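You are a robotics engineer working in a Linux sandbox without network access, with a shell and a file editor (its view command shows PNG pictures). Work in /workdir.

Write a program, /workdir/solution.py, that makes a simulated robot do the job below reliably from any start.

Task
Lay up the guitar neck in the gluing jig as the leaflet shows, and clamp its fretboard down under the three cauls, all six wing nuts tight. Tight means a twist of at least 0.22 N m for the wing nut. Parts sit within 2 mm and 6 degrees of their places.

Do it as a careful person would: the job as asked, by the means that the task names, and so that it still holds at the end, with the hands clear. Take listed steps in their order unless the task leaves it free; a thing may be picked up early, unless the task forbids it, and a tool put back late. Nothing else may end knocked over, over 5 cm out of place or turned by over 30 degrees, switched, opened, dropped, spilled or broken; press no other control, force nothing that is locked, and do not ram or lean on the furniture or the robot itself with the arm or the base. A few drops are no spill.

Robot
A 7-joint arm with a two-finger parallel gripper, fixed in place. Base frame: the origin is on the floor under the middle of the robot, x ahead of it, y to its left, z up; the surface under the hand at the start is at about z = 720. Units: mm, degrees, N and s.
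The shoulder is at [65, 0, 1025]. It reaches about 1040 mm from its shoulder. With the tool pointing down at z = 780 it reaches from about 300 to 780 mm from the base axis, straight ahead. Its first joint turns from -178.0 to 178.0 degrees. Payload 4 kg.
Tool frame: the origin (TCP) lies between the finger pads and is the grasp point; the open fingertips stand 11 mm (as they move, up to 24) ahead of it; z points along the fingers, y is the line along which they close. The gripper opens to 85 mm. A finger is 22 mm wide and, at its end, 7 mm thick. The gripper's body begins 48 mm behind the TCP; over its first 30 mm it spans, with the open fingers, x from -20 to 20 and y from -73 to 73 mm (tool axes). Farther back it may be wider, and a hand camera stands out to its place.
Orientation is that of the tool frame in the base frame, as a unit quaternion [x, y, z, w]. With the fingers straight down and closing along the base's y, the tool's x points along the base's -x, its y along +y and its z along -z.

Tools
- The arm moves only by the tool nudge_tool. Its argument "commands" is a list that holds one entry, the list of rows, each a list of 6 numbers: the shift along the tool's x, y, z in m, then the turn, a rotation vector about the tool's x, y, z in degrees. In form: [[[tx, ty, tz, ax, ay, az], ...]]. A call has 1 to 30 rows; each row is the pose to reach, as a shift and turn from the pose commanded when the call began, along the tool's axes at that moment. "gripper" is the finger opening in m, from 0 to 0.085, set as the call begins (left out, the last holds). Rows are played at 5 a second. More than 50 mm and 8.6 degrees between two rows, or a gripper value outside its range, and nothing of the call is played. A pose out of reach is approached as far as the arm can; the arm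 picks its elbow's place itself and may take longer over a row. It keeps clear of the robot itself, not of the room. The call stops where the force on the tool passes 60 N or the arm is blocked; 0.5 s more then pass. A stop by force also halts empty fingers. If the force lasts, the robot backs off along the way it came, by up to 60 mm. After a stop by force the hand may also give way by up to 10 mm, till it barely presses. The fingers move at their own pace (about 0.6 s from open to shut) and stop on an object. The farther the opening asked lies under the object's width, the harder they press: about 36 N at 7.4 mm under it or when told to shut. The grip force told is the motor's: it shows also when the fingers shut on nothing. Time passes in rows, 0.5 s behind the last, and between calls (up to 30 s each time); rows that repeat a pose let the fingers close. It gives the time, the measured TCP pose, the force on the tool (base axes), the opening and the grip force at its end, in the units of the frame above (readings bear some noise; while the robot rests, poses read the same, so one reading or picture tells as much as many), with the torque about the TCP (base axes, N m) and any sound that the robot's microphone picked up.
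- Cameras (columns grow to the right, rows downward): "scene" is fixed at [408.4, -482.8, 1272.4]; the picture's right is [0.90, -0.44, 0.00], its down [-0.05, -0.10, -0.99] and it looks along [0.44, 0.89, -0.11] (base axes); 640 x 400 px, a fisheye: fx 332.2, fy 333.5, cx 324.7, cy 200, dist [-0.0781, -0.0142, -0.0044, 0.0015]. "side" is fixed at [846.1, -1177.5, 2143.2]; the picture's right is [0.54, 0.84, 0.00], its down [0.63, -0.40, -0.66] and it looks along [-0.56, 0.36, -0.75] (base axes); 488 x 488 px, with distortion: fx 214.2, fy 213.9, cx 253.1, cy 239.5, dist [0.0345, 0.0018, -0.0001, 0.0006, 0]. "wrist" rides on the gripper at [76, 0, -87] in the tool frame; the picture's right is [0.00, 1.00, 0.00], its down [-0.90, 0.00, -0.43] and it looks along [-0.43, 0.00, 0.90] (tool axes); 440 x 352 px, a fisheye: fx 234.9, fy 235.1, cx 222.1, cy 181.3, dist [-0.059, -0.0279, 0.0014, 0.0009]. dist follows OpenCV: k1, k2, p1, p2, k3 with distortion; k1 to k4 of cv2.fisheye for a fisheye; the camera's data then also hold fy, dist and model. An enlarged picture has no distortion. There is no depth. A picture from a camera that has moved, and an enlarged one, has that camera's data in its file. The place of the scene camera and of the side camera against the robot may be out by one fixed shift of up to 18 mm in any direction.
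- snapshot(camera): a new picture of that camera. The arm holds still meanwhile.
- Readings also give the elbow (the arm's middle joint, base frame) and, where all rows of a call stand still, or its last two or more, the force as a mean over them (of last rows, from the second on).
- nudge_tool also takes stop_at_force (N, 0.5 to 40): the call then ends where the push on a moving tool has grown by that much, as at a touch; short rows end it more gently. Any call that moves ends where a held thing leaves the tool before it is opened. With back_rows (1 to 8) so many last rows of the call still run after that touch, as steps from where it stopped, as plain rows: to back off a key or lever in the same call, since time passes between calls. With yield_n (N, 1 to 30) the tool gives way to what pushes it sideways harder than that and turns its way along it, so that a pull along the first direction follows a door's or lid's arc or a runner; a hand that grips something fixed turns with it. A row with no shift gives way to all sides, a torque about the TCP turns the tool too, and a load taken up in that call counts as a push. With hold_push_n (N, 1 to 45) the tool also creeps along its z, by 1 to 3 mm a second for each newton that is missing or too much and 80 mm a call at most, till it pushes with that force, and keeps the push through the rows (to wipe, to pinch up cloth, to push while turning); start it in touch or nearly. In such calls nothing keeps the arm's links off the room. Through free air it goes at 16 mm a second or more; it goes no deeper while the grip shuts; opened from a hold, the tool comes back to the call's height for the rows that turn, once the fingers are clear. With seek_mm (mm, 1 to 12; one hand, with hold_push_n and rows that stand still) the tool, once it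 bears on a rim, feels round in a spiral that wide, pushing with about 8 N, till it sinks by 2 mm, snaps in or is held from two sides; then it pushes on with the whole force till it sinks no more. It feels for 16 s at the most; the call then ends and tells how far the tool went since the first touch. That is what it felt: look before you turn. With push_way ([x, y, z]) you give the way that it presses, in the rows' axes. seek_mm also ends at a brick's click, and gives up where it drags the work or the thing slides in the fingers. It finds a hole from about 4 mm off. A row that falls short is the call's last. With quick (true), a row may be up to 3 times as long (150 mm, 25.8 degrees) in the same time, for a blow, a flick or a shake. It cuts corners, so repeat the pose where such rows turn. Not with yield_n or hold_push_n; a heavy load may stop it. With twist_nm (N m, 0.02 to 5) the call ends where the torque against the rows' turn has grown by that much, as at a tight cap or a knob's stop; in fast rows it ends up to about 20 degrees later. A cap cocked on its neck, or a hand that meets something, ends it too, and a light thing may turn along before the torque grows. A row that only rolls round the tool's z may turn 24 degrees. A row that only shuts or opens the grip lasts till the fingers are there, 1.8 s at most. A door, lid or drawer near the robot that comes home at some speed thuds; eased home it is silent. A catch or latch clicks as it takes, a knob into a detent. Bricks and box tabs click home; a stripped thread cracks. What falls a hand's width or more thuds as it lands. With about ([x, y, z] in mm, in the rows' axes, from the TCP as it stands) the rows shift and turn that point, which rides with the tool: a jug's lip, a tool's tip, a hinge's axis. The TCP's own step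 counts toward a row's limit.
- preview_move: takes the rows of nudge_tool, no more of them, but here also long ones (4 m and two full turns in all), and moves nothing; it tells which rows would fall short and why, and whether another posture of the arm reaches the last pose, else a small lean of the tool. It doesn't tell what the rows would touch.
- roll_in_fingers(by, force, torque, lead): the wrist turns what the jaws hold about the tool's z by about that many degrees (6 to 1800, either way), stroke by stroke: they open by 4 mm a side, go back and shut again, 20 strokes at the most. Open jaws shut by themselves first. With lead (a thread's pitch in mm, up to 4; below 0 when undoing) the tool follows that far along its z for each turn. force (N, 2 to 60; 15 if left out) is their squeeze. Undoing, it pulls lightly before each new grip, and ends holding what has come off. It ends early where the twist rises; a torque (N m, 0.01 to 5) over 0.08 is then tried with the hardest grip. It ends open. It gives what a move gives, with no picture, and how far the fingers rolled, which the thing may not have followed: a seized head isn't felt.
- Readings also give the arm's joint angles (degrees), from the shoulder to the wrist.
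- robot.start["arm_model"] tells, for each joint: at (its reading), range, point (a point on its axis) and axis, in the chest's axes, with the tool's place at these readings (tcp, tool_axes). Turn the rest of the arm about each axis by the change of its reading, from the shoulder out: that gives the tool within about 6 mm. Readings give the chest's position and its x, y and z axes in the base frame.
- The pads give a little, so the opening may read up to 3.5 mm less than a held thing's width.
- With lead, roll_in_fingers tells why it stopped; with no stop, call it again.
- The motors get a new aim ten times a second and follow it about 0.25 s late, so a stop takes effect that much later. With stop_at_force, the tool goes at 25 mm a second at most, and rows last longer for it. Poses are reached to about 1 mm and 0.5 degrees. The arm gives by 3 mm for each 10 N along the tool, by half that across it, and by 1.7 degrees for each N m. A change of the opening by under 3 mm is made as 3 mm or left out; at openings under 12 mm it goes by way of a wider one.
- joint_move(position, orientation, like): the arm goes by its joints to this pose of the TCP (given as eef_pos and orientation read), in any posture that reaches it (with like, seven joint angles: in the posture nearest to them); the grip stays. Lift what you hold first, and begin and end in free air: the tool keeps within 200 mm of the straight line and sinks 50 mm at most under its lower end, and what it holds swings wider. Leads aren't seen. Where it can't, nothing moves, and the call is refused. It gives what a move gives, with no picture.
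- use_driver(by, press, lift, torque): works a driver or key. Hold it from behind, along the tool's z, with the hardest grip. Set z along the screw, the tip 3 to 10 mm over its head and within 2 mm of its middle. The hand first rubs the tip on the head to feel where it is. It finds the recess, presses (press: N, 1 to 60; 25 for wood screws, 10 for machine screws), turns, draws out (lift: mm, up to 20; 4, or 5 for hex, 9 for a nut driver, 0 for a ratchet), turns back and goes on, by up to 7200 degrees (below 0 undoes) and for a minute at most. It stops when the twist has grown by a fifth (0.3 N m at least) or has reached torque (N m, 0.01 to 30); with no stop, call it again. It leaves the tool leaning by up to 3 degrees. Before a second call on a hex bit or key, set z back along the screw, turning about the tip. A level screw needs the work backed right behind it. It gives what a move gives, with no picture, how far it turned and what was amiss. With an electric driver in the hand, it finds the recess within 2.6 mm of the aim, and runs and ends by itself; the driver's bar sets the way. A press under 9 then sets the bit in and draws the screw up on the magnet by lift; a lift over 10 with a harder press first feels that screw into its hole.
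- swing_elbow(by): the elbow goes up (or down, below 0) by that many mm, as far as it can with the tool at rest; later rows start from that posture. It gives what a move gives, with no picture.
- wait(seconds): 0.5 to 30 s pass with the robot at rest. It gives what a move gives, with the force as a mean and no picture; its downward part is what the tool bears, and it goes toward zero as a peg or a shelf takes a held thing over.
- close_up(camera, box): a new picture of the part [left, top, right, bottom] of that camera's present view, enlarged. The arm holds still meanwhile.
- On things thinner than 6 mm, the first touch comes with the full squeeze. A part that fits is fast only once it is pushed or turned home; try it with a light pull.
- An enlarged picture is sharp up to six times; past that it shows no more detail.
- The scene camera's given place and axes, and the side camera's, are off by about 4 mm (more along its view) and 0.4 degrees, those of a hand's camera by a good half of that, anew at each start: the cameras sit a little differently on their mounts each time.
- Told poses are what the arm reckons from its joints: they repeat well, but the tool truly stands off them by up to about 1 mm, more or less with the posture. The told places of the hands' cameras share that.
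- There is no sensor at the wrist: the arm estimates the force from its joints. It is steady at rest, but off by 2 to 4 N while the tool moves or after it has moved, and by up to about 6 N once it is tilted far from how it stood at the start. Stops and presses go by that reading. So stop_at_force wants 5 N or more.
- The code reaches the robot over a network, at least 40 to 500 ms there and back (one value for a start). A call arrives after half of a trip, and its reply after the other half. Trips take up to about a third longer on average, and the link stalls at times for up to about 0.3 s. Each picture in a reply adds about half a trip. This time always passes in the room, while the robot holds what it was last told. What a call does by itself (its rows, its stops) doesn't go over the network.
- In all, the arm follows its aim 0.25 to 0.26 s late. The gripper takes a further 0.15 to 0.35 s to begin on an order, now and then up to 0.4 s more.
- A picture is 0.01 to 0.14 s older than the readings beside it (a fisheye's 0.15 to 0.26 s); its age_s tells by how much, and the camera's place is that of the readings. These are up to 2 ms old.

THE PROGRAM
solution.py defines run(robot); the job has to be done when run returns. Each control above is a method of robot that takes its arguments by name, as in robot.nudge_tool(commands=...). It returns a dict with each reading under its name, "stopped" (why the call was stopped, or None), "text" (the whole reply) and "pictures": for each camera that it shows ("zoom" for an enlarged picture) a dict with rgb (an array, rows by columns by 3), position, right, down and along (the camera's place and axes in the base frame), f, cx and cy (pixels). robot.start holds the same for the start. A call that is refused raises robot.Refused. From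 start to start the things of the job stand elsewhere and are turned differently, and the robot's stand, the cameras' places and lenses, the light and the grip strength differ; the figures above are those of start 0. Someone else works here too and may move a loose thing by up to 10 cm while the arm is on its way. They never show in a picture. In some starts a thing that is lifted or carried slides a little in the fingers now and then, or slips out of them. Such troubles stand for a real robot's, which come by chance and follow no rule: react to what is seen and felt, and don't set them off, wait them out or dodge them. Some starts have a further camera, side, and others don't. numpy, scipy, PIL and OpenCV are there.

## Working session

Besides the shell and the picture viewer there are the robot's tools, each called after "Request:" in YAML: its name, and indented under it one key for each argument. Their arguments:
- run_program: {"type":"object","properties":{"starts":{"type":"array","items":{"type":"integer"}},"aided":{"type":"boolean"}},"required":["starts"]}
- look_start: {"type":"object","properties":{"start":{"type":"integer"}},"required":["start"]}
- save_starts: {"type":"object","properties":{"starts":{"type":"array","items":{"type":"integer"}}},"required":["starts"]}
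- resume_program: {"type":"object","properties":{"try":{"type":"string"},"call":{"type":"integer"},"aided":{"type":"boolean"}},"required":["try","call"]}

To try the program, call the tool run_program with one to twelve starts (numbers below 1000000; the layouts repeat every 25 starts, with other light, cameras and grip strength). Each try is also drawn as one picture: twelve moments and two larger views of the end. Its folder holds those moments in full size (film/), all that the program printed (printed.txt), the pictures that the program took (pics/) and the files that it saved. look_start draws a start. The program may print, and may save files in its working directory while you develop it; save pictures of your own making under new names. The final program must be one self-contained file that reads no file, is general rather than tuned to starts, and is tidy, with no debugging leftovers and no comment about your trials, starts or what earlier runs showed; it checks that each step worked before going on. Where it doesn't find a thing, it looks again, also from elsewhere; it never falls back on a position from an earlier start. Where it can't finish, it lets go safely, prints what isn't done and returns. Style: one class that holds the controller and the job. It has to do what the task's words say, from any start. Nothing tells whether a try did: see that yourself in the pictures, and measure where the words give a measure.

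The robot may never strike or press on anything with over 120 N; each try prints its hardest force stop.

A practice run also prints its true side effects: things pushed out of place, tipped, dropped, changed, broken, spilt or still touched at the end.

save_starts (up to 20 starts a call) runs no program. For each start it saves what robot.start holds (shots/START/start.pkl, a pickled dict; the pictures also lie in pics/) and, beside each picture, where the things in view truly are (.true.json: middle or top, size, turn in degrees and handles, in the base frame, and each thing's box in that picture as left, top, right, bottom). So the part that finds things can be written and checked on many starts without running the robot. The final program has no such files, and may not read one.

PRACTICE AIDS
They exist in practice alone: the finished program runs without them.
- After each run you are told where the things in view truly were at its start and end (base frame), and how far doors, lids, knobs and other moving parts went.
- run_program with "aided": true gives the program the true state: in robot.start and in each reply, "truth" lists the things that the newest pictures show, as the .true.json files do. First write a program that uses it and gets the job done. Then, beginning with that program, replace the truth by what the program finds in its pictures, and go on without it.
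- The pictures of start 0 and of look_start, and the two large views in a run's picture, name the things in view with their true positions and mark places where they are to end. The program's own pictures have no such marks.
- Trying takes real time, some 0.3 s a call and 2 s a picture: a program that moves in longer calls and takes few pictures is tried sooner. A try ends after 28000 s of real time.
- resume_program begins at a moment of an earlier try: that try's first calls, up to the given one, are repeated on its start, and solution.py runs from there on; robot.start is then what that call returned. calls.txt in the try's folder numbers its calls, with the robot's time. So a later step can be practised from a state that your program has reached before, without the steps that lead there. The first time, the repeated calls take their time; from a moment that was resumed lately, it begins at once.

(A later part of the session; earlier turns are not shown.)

```bash
cd /workdir; cat src/a_head.py src/b_shapes.py src/b_world.py
```

```text
"""Lays up a guitar neck in its gluing jig and clamps the fretboard under three cauls.

Lengths are in mm, angles in degrees, poses are 4 x 4 matrices. The jig's frame has its origin on
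the bench between the middle studs, x toward the heel, y toward the leaflet and z up. Once the jig
is found, all poses are in that frame.
"""
from functools import lru_cache
from itertools import product
from types import SimpleNamespace

import cv2
import numpy as np
from scipy import ndimage
from scipy.spatial.transform import Rotation

BENCH_Z = 720.0
TRAVEL_Z = 135.0
ATTEMPTS = 8

# The jig.
BASE_TOP, NECK_TOP, HEAD_TOP, BOARD_TOP, CAUL_TOP, STUD_TOP = 16.0, 40.0, 41.0, 46.0, 65.0, 80.0
BASE_X, BASE_Y = (-405.5, 250.0), 61.0
NECK_X = (-221.35, 236.85)
CAUL_X, STUD_Y = (-170.0, 0.0, 170.0), 47.0
STUDS = [(x, y) for x in CAUL_X for y in (-STUD_Y, STUD_Y)]
PINS = [(-207.1, 12.0), (223.0, 12.0)]
HEADSTOCK = [(-228.9, 22.6), (-247.3, 24.2), (-274.7, 34.7), (-370.9, 38.7), (-381.6, 20.4), (-387.2, 0.0)]

# The wing nuts: the height of a nut's foot where the thread begins, the fingers' opening astride its wings,
# and the twists in N m at which running down and tightening end.
THREAD_TOP, PITCH, FORK, ROLL_LIMIT = 72.4, 1.25, 19.0, 135.0
RUNNING_TWIST, TIGHT_TWIST = 0.35, 0.6

BENCH = (-700.0, 415.0, -290.0, 300.0)
LEAFLET = (-310.0, 250.0, 85.0)
CABINET_X = -665.0
MAP_CORNER, MAP_SIZE = np.array([-900.0, -500.0]), (900, 1500)
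MARGINS, MARGIN_COSTS = (6, 4, 2, 1), np.array([0, 0.25, 1, 2.5])

# Colours, as the logarithm of red, green and blue over the bench's.
COLOURS = {'bench': (0.0, 0.0, 0.0), 'teal': (-0.3, 0.17, 0.24), 'cream': (0.35, 0.2, 0.13),
           'brown': (-0.11, -0.37, -0.56)}


def move(x=0.0, y=0.0, z=0.0):
    pose = np.eye(4)
    pose[:3, 3] = x, y, z
    return pose


def turn(x=0.0, y=0.0, z=0.0):
    """The pose that turns by a rotation vector."""
    pose = np.eye(4)
    pose[:3, :3] = cv2.Rodrigues(np.radians([x, y, z]))[0]
    return pose


def from_step(step):
    return move(*step[:3]) @ turn(*step[3:])


def to_step(pose):
    return np.r_[pose[:3, 3], Rotation.from_matrix(pose[:3, :3]).as_rotvec(degrees=True)]


def inverse(pose):
    return np.linalg.inv(pose)


def apply(pose, points):
    return np.asarray(points, float) @ pose[:3, :3].T + pose[:3, 3]


def heading(vector):
    return np.degrees(np.arctan2(vector[1], vector[0]))


def wrap(angle, period=360.0):
    return (angle + period / 2) % period - period / 2


def tool_pose(place, side, lean=0.0):
    """Fingers down at a place, the camera on the given side and the fingers leaning toward it."""
    return move(*place) @ turn(z=side) @ turn(x=180) @ turn(y=lean)


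def path(start, goal, pace=45.0):
    """Evenly spaced poses from a start to a goal, each within one row of the last."""
    shift, swing = goal[:3, 3] - start[:3, 3], to_step(inverse(start) @ goal)[3:]
    count = int(np.ceil(max(np.linalg.norm(shift) / pace, np.linalg.norm(swing) / 8, 1) - 0.03))
    return [move(*shift * share) @ start @ turn(*swing * share) for share in np.arange(1, count + 1) / count]


def apart(pose, other):
    """The distance and the angle between two poses."""
    return np.linalg.norm(to_step(inverse(pose) @ other).reshape(2, 3), axis=1)


def tip_length(opening):
    """How far the fingertips stand ahead of the TCP."""
    return 11 + 0.95 * (np.sqrt(57.15 ** 2 - (opening / 2 - 4.9) ** 2) - 43.04)


def to_pixels(picture, points):
    """The pixels at which points in the camera's own axes show."""
    depth = np.maximum(points[..., 2:], 1e-3)
    flat = points[..., :2] / depth
    if 'dist' in picture:
        radius = np.linalg.norm(flat, axis=-1, keepdims=True) + 1e-9
        angle = np.arctan(radius)
        bent = angle * (1 + sum(k * angle ** (2 * i + 2) for i, k in enumerate(picture['dist'])))
        flat = np.where(angle < 1.0, flat * bent / radius, 1e3)
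    return flat * [picture['f'], picture.get('fy', picture['f'])] + [picture['cx'], picture['cy']]


def sample(image, pixels):
    """An image's values at an array of pixels; NaN outside it."""
    pixels = np.clip(pixels, -1e3, 1e4).astype(np.float32)
    return cv2.remap(image, pixels, None, cv2.INTER_LINEAR, borderValue=[np.nan] * 4)


def grid(xs, ys, z=0.0):
    x, y = np.meshgrid(xs, ys)
    return np.stack([x, y, np.full(x.shape, z)], axis=-1)


def filled(outlines, shape):
    """A mask of the convex hulls of some sets of pixels."""
    mask = np.zeros(shape, np.uint8)
    for pixels in outlines:
        cv2.fillConvexPoly(mask, cv2.convexHull(np.round(np.clip(pixels, -2e4, 2e4) * 16).astype(np.int32)), 1, shift=4)
    return mask > 0


def camera_pose(picture):
    pose = move(*picture['position'])
    pose[:3, :3] = Rotation.from_matrix(np.c_[picture['right'], picture['down'], picture['along']]).as_matrix()
    return pose


def prism(outline, bottom, top):
    return np.array([(x, y, z) for z in (bottom, top) for x, y in outline], float)


def rectangle(x0, x1, y0, y1):
    return [(x0, y0), (x1, y0), (x1, y1), (x0, y1)]


def circle(x, y, radius, corners=16):
    angles = np.arange(corners) * 2 * np.pi / corners
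    return list(zip(x + radius * np.cos(angles), y + radius * np.sin(angles)))


def marks(chain, z=None, spacing=2.0, closed=True):
    """Points along a chain of corners, each with a second one just ahead. The inside is on the left."""
    corners = np.array([(x, y, z) for x, y in chain]) if z is not None else chain
    pairs = []
    for a, b in zip(corners, np.roll(corners, -1, axis=0)[:len(corners) - (not closed)]):
        length = np.linalg.norm(b - a) + 1e-9
        count = int(np.ceil(length / spacing))
        points = a + (b - a) * (np.arange(count)[:, None] + 0.5) / count
        pairs.append(np.stack([points, points + (b - a) / length * 0.1], axis=1))
    return np.concatenate(pairs)


def neck_half_width(x):
    return 26.7 + 0.0132 * x


def neck_marks():
    """The edges of the bare neck's bright top."""
    head, heel = NECK_X
    rim = [(head, -neck_half_width(head)), (heel, -neck_half_width(heel)),
           (heel, neck_half_width(heel)), (head, neck_half_width(head))]
    half = [(-214.65, 5.05), (-193.85, 5.05), (-193.85, 3.43), (208.05, 3.43)]
    chains = [rim, half + [(x, -y) for x, y in half[::-1]]]
    chains += [rectangle(-180.9, 200.85, y - 2.73, y + 2.73)[::-1] for y in (-14, 14)]
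    pairs = np.concatenate([marks(chain, NECK_TOP, 1.0) for chain in chains])
    across = abs(pairs[:, 1, 1] - pairs[:, 0, 1]) > 0.05
    return pairs[across | (np.arange(len(pairs)) % 6 == 0)]


def hand_slices(opening):
    """A finger's cross-sections from its tip back: z, half width, inner and outer y."""
    tip, inner = tip_length(opening), opening / 2
    return [(tip - back, half, inner, inner + thick) for back, half, thick in
            ((0, 11, 7.5), (14, 11, 7.5), (24, 14, 16), (43, 16, 31), (62, 20, 32))]


def block(length, width, bottom, top):
    return prism(rectangle(-length / 2, length / 2, -width / 2, width / 2), bottom, top)


def wing_nut_pieces():
    outline = [(6.3, 9.0), (7.0, 1.75), (13.0, 4.3), (18.6, 11.7), (18.9, 16.9), (15.4, 20.0), (10.1, 17.0)]
    wings = [np.array([(x, sign * y, z) for x in (-1.5, 1.5) for y, z in outline]) for sign in (-1, 1)]
    return [prism(circle(0, 0, 7.25), 0, 9)] + wings


class Kind(SimpleNamespace):
    __eq__, __hash__ = object.__eq__, object.__hash__


def kind(name, count, pieces, rests, bite, offsets=(0,), faces=False):
    """A sort of part: its convex pieces, and the turns in which it may lie.

    The fingers close along its y, at one of the offsets from its middle, with their tips as far under
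    its top as the bite. Where faces is set, pictures show the upper face better than the whole outline.
    """
    corners = np.vstack(pieces)
    skin = np.vstack([marks(ring, spacing=1.0)[:, 0] for piece in pieces for ring in np.split(piece, 2)])
    return Kind(name=name, count=count, pieces=pieces, corners=corners, skin=skin, size=np.ptp(corners, axis=0),
                middle=(corners.min(axis=0) + corners.max(axis=0)) / 2, rests=[turn(*rest) for rest in rests],
                long=np.ptp(corners[:, 0]) > 200, bite=bite, offsets=offsets, faces=faces)


ROD = kind('truss rod', 1, [block(402, 6.2, 0, 9)], [(0, 0, 0)], 6.0, (-20, -35, -50, 0, 25, 45))
STRIP = kind('carbon strip', 2, [block(380, 4.9, 0, 9)], [(0, 0, 0)], 6.0, (0, -20, 20, -38, 38, -60, 60), faces=True)
BOARD = kind('fretboard', 1, [prism([(-229, -22), (229, -28), (229, 28), (-229, 22)], 0, 6)], [(0, 0, 0)], 4.8,
             (12, 20, 28, 40, -36, -50))
BONE = kind('bone nut', 1, [block(44, 6, 0, 12)], [(0, 0, 0), (90, 0, 0)], 5.0, (0, -4, 4, -8, 8, -11, 11, -13, 13), faces=True)
CAUL = kind('caul', 3, [block(118, 22, 0, 19)], [(0, 0, 0)], 11.0, (0, -10, 10, -25, 25, -40, 40), faces=True)
NUT = kind('wing nut', 6, wing_nut_pieces(), [(0, 90, 0), (0, 118, 0), (0, 0, 0)], 13.0, (0, -4, 4, -8, 8))
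WING_TIPS, ON_WING_TIPS = (0, 0, 14), NUT.rests[1]
KINDS = (BOARD, ROD, STRIP, CAUL, NUT, BONE)


def ramp(values, low, high):
    return np.clip((values - low) / (high - low), 0, 1)


def likeness(sort, light, red, yellow):
    """How much pixels look like a part, from their brightness, red over green and green over blue."""
    if sort is ROD:
        return ramp(-yellow, 0.14, 0.48)
    if sort is STRIP:
        grey = ramp(red, -0.05, 0.0) * ramp(-red, -0.26, -0.18) * ramp(yellow, -0.35, -0.24) * ramp(-yellow, -0.03, 0.04)
        return ramp(red - yellow, 0.04, 0.16) * grey * ramp(-light, -0.25, 0.15)
    if sort is BOARD:
        return ramp(red, 0.06, 0.28) * ramp(-yellow, -0.17, -0.08)
    if sort is BONE:
        return ramp(light + red, 0.03, 0.42) * ramp(-yellow, -0.14, -0.04) * ramp(red, -0.1, 0.02)
    if sort is CAUL:
        return ramp(light + red, -0.1, 0.35) * ramp(red, 0.02, 0.16) * ramp(-yellow, -0.5, -0.35)
    return ramp(yellow, 0.2, 0.5)


def shown_pieces(sort, pose):
    """The pieces whose outline a picture from above shows."""
    if not sort.faces:
        return sort.pieces
    axis = abs(pose[2, :3]).argmax()
    return [sort.corners[(sort.corners - sort.middle)[:, axis] * pose[2, axis] > 0]]


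def silhouette(pieces, view, pose):
    """Marks round the outline of convex pieces that stand at a pose before the camera."""
    pixels = [to_pixels(view.picture, apply(pose, piece)).astype(np.float32) for piece in pieces]
    orders = [cv2.convexHull(corners, clockwise=True, returnPoints=False).ravel() for corners in pixels]
    spacing = 1.0 if np.ptp(pieces[0], axis=0).max() < 60 else 2.0
    outline = []
    for index, (piece, order) in enumerate(zip(pieces, orders)):
        pairs = marks(piece[order], spacing=spacing)
        for other in range(len(pieces)):
            if other != index:
                hull = pixels[other][orders[other]]
                places = to_pixels(view.picture, apply(pose, pairs[:, 0]))
                pairs = pairs[np.array([cv2.pointPolygonTest(hull, tuple(place), True) < -2 for place in places], bool)]
        outline.append(pairs)
    return np.concatenate(outline)


def resting(sort, rest, x, y, yaw, floor):
    """The pose of a part that lies with its middle over a place."""
    pose = turn(z=yaw) @ rest @ move(*-sort.middle)
    return move(x, y, floor - apply(pose, sort.corners)[:, 2].min()) @ pose


def centre(part):
    return apply(part.pose, part.kind.middle)


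def bottom(part):
    return apply(part.pose, part.kind.corners)[:, 2].min()


def top_of(part):
    return apply(part.pose, part.kind.corners)[:, 2].max()


def upright(part):
    return part.pose[2, 2] > 0.9


def rolled(nut):
    return abs(nut.pose[2, 1]) > 0.14 and not upright(nut)


def level_axes(part):
    """Axes in a part's middle with z up, and x along a bar or y along a wing nut's wings."""
    yaw = heading(part.pose[:3, 1]) - 90 if part.kind is NUT else heading(part.pose[:3, 0])
    return move(*centre(part)) @ turn(z=yaw)


def ring_template(mask, gap, width, yaw=None):
    """A filter that gives the mean inside a mask less the mean in a ring round it.

    With the yaw of an oblong mask, the ring's two short ends count as much as its long sides.
    """
    distance = ndimage.distance_transform_edt(~mask)
    zones = [(distance > gap) & (distance <= gap + width)]
    if yaw is not None:
        span = np.arange(len(mask)) - len(mask) // 2
        across = abs(apply(turn(z=-yaw), grid(span, span))[..., 1])
        ends = across <= across[mask].max()
        zones = [zones[0] & ends, zones[0] & ~ends]
    return (mask / mask.sum() - np.mean([zone / zone.sum() for zone in zones], axis=0)).astype(np.float32)


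def covers(part, points, margin):
    """Which points lie within a part's outline from above, widened by a margin."""
    axes = level_axes(part)
    extent = abs(apply(inverse(axes) @ part.pose, part.kind.corners)[:, :2]).max(axis=0)
    return (abs(apply(inverse(axes), points)[..., :2]) < extent + margin).all(axis=-1)


def on_jig(points):
    return (points[..., 0] > BASE_X[0]) & (points[..., 0] < BASE_X[1]) & (abs(points[..., 1]) < BASE_Y)


def on_bench(points, margin):
    """Which points lie over the bench, widened by a margin, but not over the leaflet."""
    x, y = points[..., 0], points[..., 1]
    leaflet = (y > LEAFLET[2]) & (x > LEAFLET[0]) & (x < LEAFLET[1])
    return (x > BENCH[0] - margin) & (x < BENCH[1] + margin) & (y > BENCH[2] - margin) & (y < BENCH[3]) & ~leaflet


def fixtures():
    """The outlines and heights of what is fixed on the bench."""
    head, heel = NECK_X
    shapes = [(rectangle(*BASE_X, -BASE_Y, BASE_Y), BASE_TOP), (rectangle(-336, -315, -BASE_Y, BASE_Y), 44),
              (HEADSTOCK + [(x, -y) for x, y in HEADSTOCK[::-1]], HEAD_TOP),
              ([(x, sign * neck_half_width(x)) for x, sign in ((head, -1), (heel, -1), (heel, 1), (head, 1))], NECK_TOP),
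              (rectangle(-438.7, -346.3, -240.7, -112.7), 2), (rectangle(-900, CABINET_X, -250, 400), 300)]
    shapes += [(circle(x, y, 4), STUD_TOP) for x, y in STUDS]
    shapes += [(circle(x, y, radius), top) for x in (-424.6, -360) for y in (-128, -177, -226.6) for radius, top in ((7, 4), (3, 8))]
    shapes += [(rectangle(x - 8, x + 8, -252, -82), 8) for x in (-225.5, 75)]
    shapes += [(rectangle(x - 8, x + 8, y - 9, y + 9), 13) for x in (-225.5, 75) for y in (-147.5, -113.5)]
    return shapes + [(rectangle(*LEAFLET[:2], LEAFLET[2] + back, 400), 15 + 1.4 * back) for back in range(0, 200, 10)]


def height_map(parts):
    """The height of the fixtures and of some parts, for each square millimetre of the bench."""
    shapes = fixtures()
    for corners in (apply(part.pose, piece) for part in parts for piece in part.kind.pieces):
        shapes.append((cv2.convexHull(corners[:, :2].astype(np.float32))[:, 0], corners[:, 2].max()))
    heights = np.zeros(MAP_SIZE, np.float32)
    for outline, top in sorted(shapes, key=lambda shape: shape[1]):
        cv2.fillPoly(heights, [np.round((outline - MAP_CORNER) * 16).astype(np.int32)], float(top), shift=4)
    return heights


def height_at(heights, points):
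    cells = np.clip(np.round(points[..., :2] - MAP_CORNER).astype(int), 0, np.subtract(MAP_SIZE[::-1], 1))
    return heights[..., cells[..., 1], cells[..., 0]]


def seated(part, heights):
    """The pose in which a part would rest on what is under it. A long one may slope."""
    sort, axes = part.kind, level_axes(part)
    if sort.long:
        along = np.arange(3, sort.size[0] - 2) - sort.size[0] / 2
        profile = height_at(heights, apply(axes, grid(along, np.array([-0.2, 0.2]) * sort.size[1]))).max(axis=0)
        slopes = np.linspace(-0.25, 0.25, 501)
        levels = (profile - slopes[:, None] * along).max(axis=1)
        return move(z=levels.min() - axes[2, 3]) @ axes @ turn(y=-heading((1, slopes[levels.argmin()])))
    pose = part.pose
    if sort is not NUT or upright(part):
        pose = axes @ max(sort.rests, key=lambda rest: rest[2, :3] @ pose[2, :3]) @ move(*-sort.middle)
    skin = apply(pose, sort.skin)
    return move(z=np.percentile(height_at(heights, skin) - skin[:, 2], 99.5)) @ pose


def widened(heights):
    """A height map for each margin, with everything on it wider by that margin."""
    return np.array([cv2.dilate(heights, cv2.getStructuringElement(cv2.MORPH_ELLIPSE, (2 * margin + 1,) * 2))
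                     for margin in MARGINS])


@lru_cache(maxsize=None)
def hand_points(narrow, wide):
    """Points on the hand's outside, while its fingers go from one opening to another."""
    rings = []
    for opening in (narrow, wide):
        slices = np.array(hand_slices(opening))[::-1]
        for z in slices[-1, 0] - np.r_[0:24:3, 24:70:6]:
            half, inner, outer = (np.interp(z, slices[:, 0], column) for column in slices.T[1:])
            rings += [marks(rectangle(-half, half, sign * inner, sign * outer), z, 3.0) for sign in (-1, 1)]
    reach = min(wide / 2 + 38, 73)
    solids = [(rectangle(-20, 20, -reach, reach), -48, -78), (circle(0, 0, 46), -78, -360),
              (rectangle(58, 93, -16, 16), -79, -120), (rectangle(40, 90, -46, 46), -135, -185),
              (rectangle(-72, -37, -22, 22), -110, -165)]
    rings += [marks(outline, z, 7.0) for outline, front, back in solids for z in np.linspace(front, back, (front - back) // 12 + 2)]
    return np.concatenate(rings)[:, 0]


FINGERTIPS = np.array([(x, y, tip_length(0)) for x in (-11, 11) for y in (-7.5, 7.5)])


def fingertip_pose(place, side, lean):
    """The tool's pose with the lowest part of its shut fingertips at a place."""
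    pose = tool_pose((0, 0, 0), side, lean)
    corners = apply(pose, FINGERTIPS)
    return move(*place - corners[corners[:, 2] < corners[:, 2].min() + 0.1].mean(axis=0)) @ pose


def grasp_poses(part, closings):
    """Poses of the hand round a part, with the fingers closing at some angles to the part's y."""
    sort = part.kind
    lying_nut = sort is NUT and not upright(part)
    rolls = (0, -10, 10, -18, 18) if sort is CAUL else (0,)
    bite = 30 if lying_nut else 6 if sort is CAUL and not upright(part) else sort.bite
    leans = (0, -10, 10, -20, 20, -30, 30, -40, 40, 50, 60) if sort in (NUT, BONE) else (0, -8, 8, -16, 16, -25, 25)
    for closing, offset in product(closings, sort.offsets):
        axes = level_axes(part) @ turn(z=closing)
        skin = apply(inverse(axes) @ part.pose, sort.skin)
        middle = offset + (apply(inverse(axes) @ part.pose, WING_TIPS)[0] if lying_nut and not closing else 0)
        between = skin[abs(skin[:, 0] - middle) < 11]
        if not len(between):
            continue
        low, high = between.min(axis=0), between.max(axis=0)
        for side, lean, roll in product((0, 180), leans, rolls):
            pose = tool_pose((0, 0, 0), side, lean) @ turn(x=roll)
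            width = high[1] - low[1]
            tips = apply(pose, [(x, y * width / 2, tip_length(width)) for x in (-11, 11) for y in (-1, 1)])
            x, y, _ = tips.mean(axis=0)
            if lean:
                x = tips[tips[:, 2].argmin(), 0] + np.sign(pose[0, 2]) * np.clip(80 / abs(lean), 1.5, 11)
            depth = max(high[2] - (30 if closing else bite + abs(roll) / 2), low[2] + 0.4)
            pose = axes @ move(middle - x, (low[1] + high[1]) / 2 - y, depth - tips[:, 2].min()) @ pose
            cost = abs(lean) / 30 + abs(roll) / 8 + abs(offset - sort.offsets[0]) / min(sort.size[0], 80) + bool(closing % 90)
            cost += 2 * (lying_nut and not closing and rolled(part))
            yield SimpleNamespace(pose=pose, width=width, cost=cost, closing=closing, offset=offset, roll=roll,
                                  square=not roll and closing in ((0, 90) if sort is BONE else (0,)))


def pinch(part, pose, width):
    """How the pads of a hand at a pose meet a part: its width between them, and how far within their
    rims it touches. That depth is 0 where the two touches do not face each other."""
    skin = apply(inverse(pose) @ part.pose, part.kind.skin)
    within = np.minimum(11 - abs(skin[:, 0]), tip_length(width) - skin[:, 2])
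    if (within > 1).sum() < 4:
        return width, 0.0
    low, high = skin[within > 0, 1].min(), skin[within > 0, 1].max()
    sides = [(abs(skin[:, 1] - y) < 1) & (within > 0.8) for y in (low, high)]
    if not all(side.any() for side in sides) or abs(low + high) > 4 or high - low < 4:
        return width, 0.0
    skew = np.linalg.norm(skin[sides[0], None, ::2] - skin[sides[1], ::2], axis=-1).min()
    return high - low, min(within[side].max() for side in sides) * (skew < 0.37 * (high - low))


def fork_play(opening):
    """How far fingers astride a wing nut turn before they meet its wings."""
    return heading((11, opening / 2)) - 7.5


def search(spacing, reach, yaw=0.0):
    """Offsets in x, y and yaw round an aim, the nearest first."""
    steps = range(-4, 5)
    offsets = [(spacing * (i + j / 2), spacing * j * 0.866, yaw * k) for i in steps for j in steps for k in ((0, -1, 1) if yaw else (0,))]
    distance = [np.linalg.norm([x, y, spacing * 1.2 * bool(turned)]) for x, y, turned in offsets]
    return [offsets[index] for index in np.argsort(distance, kind='stable') if distance[index] <= reach]
```

```bash
cd /workdir; cat src/c_arm.py src/d_fit.py src/d_jig.py
```

```text
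class Trouble(Exception):
    """A step did not work and has to be tried afresh."""


class NeckJob:
    """The controller and the job."""

    def __init__(self, robot):
        self.robot = robot
        model = robot.start['arm_model']
        joints = np.array(model['point'])
        self.shoulder = joints[1] + robot.start['chest position']
        self.links = np.linalg.norm([joints[3] - joints[1], joints[5] - joints[3], model['tcp'] - joints[5]], axis=1)
        self.frame = move(z=BENCH_Z)
        self.mount_error = np.eye(4)
        self.lens = robot.start['pictures']['wrist']
        self.note(robot.start)
        self.mount = inverse(self.measured) @ camera_pose(self.lens)
        self.reset_aim()
        self.bench_colour = None
        self.parts, self.doubtful = [], []
        self.surveyed, self.astray = False, False
        self.held = None

    # ------------------------------------------------------------------ moving

    @property
    def tool(self):
        return inverse(self.frame) @ self.measured

    @property
    def aim(self):
        return inverse(self.frame) @ self.commanded

    def note(self, reply):
        self.reply = reply
        self.measured = move(*reply['eef_pos'])
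        self.measured[:3, :3] = Rotation.from_quat(reply['orientation']).as_matrix()
        self.gap = reply['finger_gap']

    def reset_aim(self):
        self.commanded = self.measured.copy()
        self.aim_doubt = np.diag([0.6] * 3 + [0.25] * 3) ** 2

    def play(self, poses, touching=False, **options):
        """Plays up to 30 poses as rows. Tells whether the call was stopped."""
        start = inverse(self.aim)
        rows = [list(to_step(start @ pose) * ([0.001] * 3 + [1] * 3)) for pose in poses]
        self.note(self.robot.nudge_tool(commands=[rows], **options))
        if self.reply['stopped']:
            self.reset_aim()
            if self.held and 'left the tool' in self.reply['stopped']:
                lost, self.held = self.held.part, None
                raise Trouble(f'the {lost.kind.name} slipped out of the fingers')
        else:
            self.follow_aim(start @ poses[-1], touching)
        return bool(self.reply['stopped'])

    def follow_aim(self, step, touching):
        """Rows count from the commanded pose, which is never told: a Kalman filter keeps track of it."""
        self.commanded = self.commanded @ step
        back = step[:3, :3].T
        carry = np.kron(np.eye(2), back)
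        carry[:3, 3:] = back @ np.cross(step[:3, 3], np.eye(3)) * np.pi / 180
        length = np.linalg.norm(step[:3, 3])
        self.aim_doubt = carry @ self.aim_doubt @ carry.T + np.diag([0.05 + length / 1000] * 3 + [0.02] * 3) ** 2
        if touching:
            return
        if (apart(self.commanded, self.measured) > (8, 3)).any():
            self.reset_aim()
            return
        miss = to_step(inverse(self.commanded) @ self.measured)
        noise = np.diag([0.3 + length / 400] * 3 + [0.12 + length / 2000] * 3) ** 2
        gain = self.aim_doubt @ np.linalg.inv(self.aim_doubt + noise)
        self.commanded = self.commanded @ from_step(gain @ miss)
        self.aim_doubt = self.aim_doubt - gain @ self.aim_doubt

    def posture(self, pose):
        """The arm at a pose, with its elbow up.

        Gives its stretch, the upper arm's lean, the forearm's heading and pitch, and the wrist's swivel, bend and roll.
        """
        tool = self.frame @ pose
        upper, fore, hand = self.links
        wrist = tool[:3, 3] - hand * tool[:3, 2] - self.shoulder
        stretch = np.linalg.norm(wrist)
        droop = np.arccos(np.clip((stretch ** 2 + fore ** 2 - upper ** 2) / (2 * stretch * fore), -1, 1))
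        rise = np.arcsin(wrist[2] / stretch)
        lean, pitch = 90 - np.degrees(rise + np.arcsin(fore * np.sin(droop) / upper)), np.degrees(droop - rise)
        x, y, z = ((turn(z=heading(wrist)) @ turn(y=pitch)).T @ tool)[:3, :3].T
        hinge = np.array([0, -z[2], z[1]])
        return np.array([stretch, lean, heading(wrist), pitch,
                         heading(hinge[1:]), np.degrees(np.arccos(z[0])), heading((-hinge @ y, hinge @ x))])

    def strain(self, pose):
        """Near 0 for an easy pose, over 1 for one that the arm should not be sent to."""
        stretch, lean, _, _, swivel, bend, roll = self.posture(pose)
        return max((stretch - 600) / (sum(self.links[:2]) - 612), (380 - stretch) / 80, (24 - lean) / 12,
                   (abs(swivel) - 40) / 80, (bend - 90) / 22, (48 - bend) / 28, (abs(roll) - 100) / 58, 0)

    def outward(self, place):
        """The direction from the shoulder to a place."""
        return heading(np.array(place[:2]) - apply(inverse(self.frame), self.shoulder)[:2])

    def way(self, start, goal, pace):
        """Poses along the straight line to a goal, over which the wrist's joints turn evenly."""
        first, last = (self.posture(pose)[2:] for pose in (start, goal))
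        last[0] = first[0] + wrap(last[0] - first[0])

        def between(share):
            side, pitch, swivel, bend, roll = first + (last - first) * share
            pose = inverse(self.frame) @ turn(z=side) @ turn(y=pitch) @ turn(x=swivel) @ turn(y=bend + 90) @ turn(z=180 - roll)
            pose[:3, 3] = (start + (goal - start) * share)[:3, 3]
            return pose

        probes = [between(share) for share in np.linspace(0, 1, 7)]
        count = int(6 * max((apart(a, b) / (pace, 7.9)).max() for a, b in zip(probes, probes[1:]))) + 1
        return [between(share) for share in np.linspace(0, 1, count + 1)]

    def run_rows(self, poses, **options):
        """Plays any number of poses. Tells whether a call was stopped."""
        for first in range(0, len(poses), 30):
            chunk = poses[first:first + 30]
            joint = path(self.aim, chunk[0])[:-1] if first else []
            if joint and self.play(joint, **options) or self.play(chunk, **options):
                return True
        return False

    def line(self, goal, pace=45.0, rest=1, **options):
        """Moves straight to a goal. Tells whether the move was stopped."""
        return self.run_rows(path(self.aim, goal, pace) + [goal] * rest, **options)

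    def safe_lifts(self, poses):
        """How far the hand has to be raised at some poses to be safely over everything, and its part too."""
        heights = height_map([part for part in self.parts if not self.held or part is not self.held.part])
        heights = np.maximum(heights, cv2.dilate(np.clip(heights, 16, 100), np.ones((41, 41))))
        points = hand_points(0, 85)
        if self.held:
            width = round(self.held.width)
            points = np.vstack([hand_points(width, width), apply(self.held.grip, self.held.part.kind.skin)])
        return np.array([max((height_at(heights, swept) + 10 - swept[:, 2]).max(), 0)
                         for swept in (apply(pose, points) for pose in poses)])

    def route(self, goal):
        """Poses that lead to a goal over everything on the bench. A part is carried low, so that it cannot fall far."""
        pace, stops = 26.0 if self.held else 45.0, []
        if (apart(self.aim, move(z=self.aim[2, 3] - goal[2, 3]) @ goal) > (15, 10)).any():
            stops = self.way(self.aim, goal, pace)
            heights = np.array([pose[2, 3] for pose in stops])
            levels = np.maximum(heights + self.safe_lifts(stops), 0 if self.held else TRAVEL_Z)
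            levels = np.maximum(levels, ndimage.maximum_filter1d(np.where(levels > heights, levels, 0), 3))
            stops = [move(z=lift) @ pose for pose, lift in zip(stops, levels - heights)]
        return [pose for a, b in zip([self.aim] + stops, stops + [goal]) for pose in path(a, b, pace)] + [goal]

    def travel(self, goal, **options):
        """Goes to a goal through free air. A move that ends early without having met anything is taken up once more."""
        self.unwind()
        if self.run_rows(self.route(goal), **options):
            if np.linalg.norm(self.reply['wrist_force']) > 8 or 'force' in self.reply['stopped'] or self.run_rows(self.route(goal)):
                raise Trouble('the arm was stopped on its way')
        if abs(self.reply['joint angles'][2]) > 40:
            self.note(self.robot.swing_elbow(by=200))
        for _ in range(3):
            if (apart(self.tool, goal) > (1.5, 0.7)).any():
                self.line(goal, rest=2)
        if (apart(self.tool, goal) > (4, 2)).any():
            raise Trouble('the arm did not reach its goal')

    def lookout(self, side):
        """A pose high over the bench, in a direction from the shoulder."""
        x, y, _ = apply(inverse(self.frame), self.shoulder) + apply(turn(z=side), (510, 0, 0))
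        return tool_pose((x, y, 340), side, 18)

    def unwind(self):
        """Turns an arm back that is twisted or flipped over, for it would soon meet the ends of its joints."""
        _, shoulder, twist, _, _, wrist, _ = self.reply['joint angles']
        if (min(shoulder, wrist) < 0 or abs(twist) > 60) and not self.held:
            self.line(move(z=max(220 - self.aim[2, 3], 0)) @ self.aim)
            pose = self.lookout(self.outward(self.tool[:3, 3]))
            _, lean, side, pitch, _, bend, _ = self.posture(pose)
            pose = self.frame @ pose
            self.note(self.robot.joint_move(position=list(pose[:3, 3]), like=[side, lean, 0, 90 + pitch - lean, 0, bend, 0],
                                            orientation=list(Rotation.from_matrix(pose[:3, :3]).as_quat())))
            self.reset_aim()

    def set_fingers(self, opening):
        self.play([self.aim], touching=True, gripper=opening / 1000)

    # ------------------------------------------------------------------ taking pictures

    def camera(self, view):
        return inverse(self.frame) @ view.told @ self.mount_error

    def pixels(self, view, points):
        return to_pixels(view.picture, apply(inverse(self.camera(view)), points))

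    def shoot(self, target=None, size=None):
        """A wrist picture: the whole one, or an enlarged one of a square round a target."""
        if target is None:
            picture = self.robot.snapshot(camera='wrist')['pictures']['wrist']
        else:
            seen = apply(inverse(self.tool @ self.mount @ self.mount_error), target)
            height, width = self.lens['rgb'].shape[:2]
            half = np.clip(self.lens['f'] * size / 2 / np.linalg.norm(seen), 37, height / 2 - 1)
            middle = np.clip(to_pixels(self.lens, seen), half, [width - half, height - half])
            box = [int(edge) for edge in np.r_[middle - half, middle + half]]
            picture = self.robot.close_up(camera='wrist', box=box)['pictures']['zoom']
        return self.as_view(picture)

    def as_view(self, picture):
        smooth = cv2.GaussianBlur(picture['rgb'].astype(np.float32), (0, 0), 0.8)
        view = SimpleNamespace(picture=picture, told=camera_pose(picture), log=np.log(smooth + 8))
        view.hidden = self.hidden(view, self.gap)
        return view

    def view_pose(self, target, distance, side, lean=0.0, slant=0.0):
        """The tool's pose with the camera at a distance from a target, its view slanting toward its side."""
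        pose = tool_pose((0, 0, 0), side, lean)
        eye = target - distance * tool_pose((0, 0, 0), side, slant)[:3, 2]
        return move(*eye - apply(pose, self.mount[:3, 3])) @ pose

    def look(self, target, size, distance, side=None, lean=10.0, slant=0.0):
        """Looks down at a square round a target, more from the side where the arm's reach asks for it."""
        target = np.array(target, float)
        out = self.outward(target)
        side = out if side is None else side
        poses = [self.view_pose(target, distance, out + wrap(side - out) * share, lean + more + extra, slant + more)
                 for more in (0, 8, 16, 24, 32, -10, -20) for share in (1, 0.7, 0.4, 0) for extra in (0, 15)]
        lifts = self.safe_lifts(poses)
        poses = [move(z=lift) @ pose for pose, lift in zip(poses, lifts)]
        costs = np.maximum([self.strain(pose) for pose in poses], 0.85) + np.maximum(lifts - 25, 0) / 200
        self.travel(poses[costs.argmin()], gripper=0.085)
        return self.shoot(target, size)

    # ------------------------------------------------------------------ fitting shapes to pictures

    def hidden(self, view, opening):
        """The pixels of a picture that the fingers may cover."""
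        finger = np.array([(x * (half + 1.5), y, z + 1.5) for z, half, inner, outer in hand_slices(opening)
                           for x in (-1, 1) for y in (inner - 1.5, outer + 1.5)])
        return filled([to_pixels(view.picture, apply(inverse(self.mount @ self.mount_error), finger * [1, sign, 1]))
                       for sign in (-1, 1)], view.log.shape[:2])

    def edges_near(self, view, image, pairs, reach):
        """Where an image falls off most steeply across each mark (in camera axes), within a reach in mm."""
        pixels = to_pixels(view.picture, pairs)
        along = pixels[:, 1] - pixels[:, 0]
        normals = along[:, ::-1] * [-1, 1] / (np.linalg.norm(along, axis=1, keepdims=True) + 1e-9)
        scale = view.picture['f'] / np.maximum(pairs[:, 0, 2], 1)
        offsets = (reach * scale + 4)[:, None] * np.linspace(-1, 1, 49)
        places = pixels[:, :1] + normals[:, None] * offsets[..., None]
        lift = normals[:, None] * 1.2
        fall = sample(image, places - lift) - sample(image, places + lift)
        seen = np.isfinite(fall[:, 16:33]).all(axis=1)
        fall = np.nan_to_num(fall)
        rows = np.arange(len(fall))
        best = (fall * np.exp(-np.linspace(-1, 1, 49) ** 2))[:, 1:-1].argmax(axis=1) + 1
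        before, peak, after = (fall[rows, best + shift] for shift in (-1, 0, 1))
        between = np.clip((after - before) / np.maximum(4 * peak - 2 * before - 2 * after, 1e-6), -1, 1)
        offset = offsets[rows, best] + between * (offsets[:, 1] - offsets[:, 0])
        return SimpleNamespace(points=pixels[:, 0] + normals * offset[:, None], normals=normals, scale=scale,
                               seen=seen, weight=seen * np.clip(peak / 0.12, 0, 1) ** 2)

    def fit(self, sights, place, doubt, reaches, spent=0.0):
        """Fits a shape's edges to pictures.

        A sight is a view, an image that is high inside the shape, and a function that gives the shape's
        marks for its pose before the camera. place(change, view) is that pose; doubt is how large each
        number of the change, with what earlier fits have spent of it, may be. Gives the change and the share of marks that lie on an edge.
        A further number, the last, takes up how far blur swells the shape.
        """
        change, spent, share = np.zeros(len(doubt) + 1), np.r_[np.zeros(len(doubt)) + spent, 0], 0.0
        doubt = np.r_[doubt, 0.5]
        for reach in reaches:
            found = []
            for view, image, outline in sights:
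                pose = place(change[:-1], view)
                pairs = outline(view, pose)
                if len(pairs):
                    found.append((view, pairs[:, 0], self.edges_near(view, image, apply(pose, pairs), reach)))
            if not found or sum(edges.seen.sum() for _, _, edges in found) < 8:
                return change[:-1], 0.0

            def misses(trial, found=found):
                return np.concatenate([
                    (((to_pixels(view.picture, apply(place(trial[:-1], view), points)) - edges.points)
                      * edges.normals).sum(axis=1) + trial[-1]) / edges.scale for view, points, edges in found])

            weight = np.concatenate([edges.weight for _, _, edges in found])
            trust = np.concatenate([edges.weight / max(edges.seen.sum(), 40) for _, _, edges in found]) / 0.02 ** 2
            miss = misses(change)
            slopes = np.stack([(misses(change + step) - miss) / 0.01 for step in np.eye(len(doubt)) * 0.01], axis=1)
            step = np.zeros(len(doubt))
            for spread in (1.0, 0.5, 0.3, 0.3):
                heavy = slopes.T * trust / (1 + ((miss + slopes @ step) / (spread * reach)) ** 2) ** 2
                step = -np.linalg.solve(heavy @ slopes + np.diag(doubt ** -2), heavy @ miss + (change + spent) / doubt ** 2)
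            change = change + step
            share = (weight * (abs(miss + slopes @ step) < 0.5)).sum() / sum(edges.seen.sum() for _, _, edges in found)
        return change[:-1], share

    def brightness(self, view):
        """A picture's brightness, as a share of its bright parts'."""
        image = np.exp(view.log).mean(axis=-1)
        return np.where(view.hidden, np.nan, image / np.percentile(image, 90)).astype(np.float32)

    def calibrate(self, views, height_doubt):
        """Fits the jig's pose and the error of the camera's mount to pictures of the bare neck."""
        pairs = neck_marks()

        def place(change, view):
            return inverse(view.told @ self.mount_error @ from_step(change[6:])) @ self.frame @ from_step(change[:6])

        sights = [(view, self.brightness(view), lambda *_: pairs) for view in views]
        doubt = [5, 5, height_doubt, 0.02, 0.02, 1, 2.5, 2.5, 5, 0.25, 0.25, 0.25]
        known = np.r_[0, 0, 0, 0, 0, 0, to_step(self.mount_error)]
        change, share = self.fit(sights, place, doubt, [4, 4, 3, 2, 1, 0.6, 0.6], known)
        self.frame = self.frame @ from_step(change[:6])
        self.mount_error = self.mount_error @ from_step(change[6:])
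        return share

    # ------------------------------------------------------------------ finding the jig

    def match_jig(self, view):
        """The jig's best rough pose in a wide picture, and how well it matches."""
        step = 4.0
        corner = self.camera(view)[:2, 3] - 800
        ground = grid(*(corner + np.arange(0, 1600, step)[:, None]).T, 35)
        top = sample(view.log, self.pixels(view, ground))
        teal = cv2.blur(np.nan_to_num(top[..., 1:].min(axis=-1) - top[..., 0]), (7, 7))[::2, ::2]
        anchors = ground[::2, ::2].reshape(-1, 3)[np.argsort(-teal.ravel())[:500], :2]
        along = np.arange(-215, 235, 15.0)
        patches = [('teal', grid([-375, -360, -345, -305, -290, -275], [-24, -8, 8, 24])),
                   ('cream', grid(along, [-20, 0, 20])), ('brown', grid(along, [-44, 44])),
                   ('brown', grid([-398], [-40, -20, 0, 20, 40])), ('bench', grid(np.arange(-390, 250, 30.0), [-78, 78])),
                   ('bench', grid([-440, -425, 270, 285], [-40, -20, 0, 20, 40]))]
        points = np.vstack([patch.reshape(-1, 3) for _, patch in patches]) + [310, 0, 0]
        wanted = np.vstack([np.tile(COLOURS[name], (patch.size // 3, 1)) for name, patch in patches])
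        wanted = wanted - wanted.mean(axis=0)
        wanted -= 0.6 * wanted.mean(axis=-1, keepdims=True)
        best = -1.0, None
        for yaw in range(0, 360, 2):
            seen = sample(top, (apply(turn(z=yaw), points)[:, :2] + anchors[:, None] - corner) / step)
            inside = np.isfinite(seen)
            seen = np.nan_to_num(seen)
            seen = (seen - seen.sum(axis=1, keepdims=True) / (inside.sum(axis=1, keepdims=True) + 1e-6)) * inside
            seen -= 0.6 * seen.mean(axis=-1, keepdims=True)
            match = (seen * wanted).sum(axis=(1, 2)) / np.sqrt((seen ** 2).sum(axis=(1, 2)) * (wanted ** 2).sum() + 1e-9)
            if match.max() > best[0]:
                best = match.max(), move(*anchors[match.argmax()]) @ turn(z=yaw) @ move(x=310)
        return best

    def find_jig(self):
        """Looks over the bench from high up until the jig shows."""
        start = self.outward(self.tool[:3, 3])
        found = []
        for swing in (0, -35, 35, -70, 70):
            self.travel(self.lookout(start + swing), gripper=0.085)
            found.append(self.match_jig(self.shoot()))
            match, pose = max(found, key=lambda item: item[0])
            if match > 0.75:
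                break
        if match < 0.55:
            raise Trouble('the jig was not found')
        self.frame = self.frame @ pose

    def align_jig(self, views):
        """Shifts the jig's pose to where the neck's edges match the pictures best."""
        pairs = neck_marks()[::2]
        inward = (pairs[:, 1] - pairs[:, 0])[:, [1, 0, 2]] * [-15, 15, 0]
        corner = np.array([-290, -80])
        ground = grid(np.arange(600) + corner[0], np.arange(160) + corner[1], NECK_TOP)
        top = self.from_above([view.log.mean(axis=-1) for view in views], views, ground)
        shifts = grid(np.arange(-34, 35), np.arange(-20, 21)).reshape(-1, 1, 3)
        best = -1.0, None
        for yaw in np.arange(-3, 3.1, 0.25):
            inner, outer = (sample(top, (apply(turn(z=yaw), pairs[:, 0] + sign * inward) + shifts)[..., :2] - corner)
                            for sign in (1, -1))
            match = np.nanmean(np.clip(inner - outer, -0.3, 0.3), axis=1)
            if match.max() > best[0]:
                best = match.max(), move(*shifts[match.argmax(), 0]) @ turn(z=yaw)
        self.frame = self.frame @ best[1]

    def measure_jig(self):
        """Measures the jig's pose and the camera's mount: by pictures from several sides, and by touch."""
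        self.align_jig([self.look((x, -10, 10), 310, 330, side=90) for x in (-150, 150)])
        views = []
        for x, side, lean, distance in ((190, 90, 10, 260), (-195, 90, 10, 260), (-195, 180, 0, 170), (-195, 0, 20, 170),
                                        (0, 90, 0, 170), (190, 0, 0, 170), (190, 180, 20, 170)):
            views.append(self.look((x, 0, NECK_TOP), 130, distance, side, lean))
            if len(views) > 1:
                self.calibrate(views, 1.0)
        heights = [self.feel(x, 0, NECK_TOP, 7) for x in (100, -100)]
        self.frame = self.frame @ move(z=np.mean(heights) - NECK_TOP)
        if self.calibrate(views, 0.01) < 0.7 or np.ptp(heights) > 2:
            raise Trouble('the neck does not show where the jig seemed to be')
```

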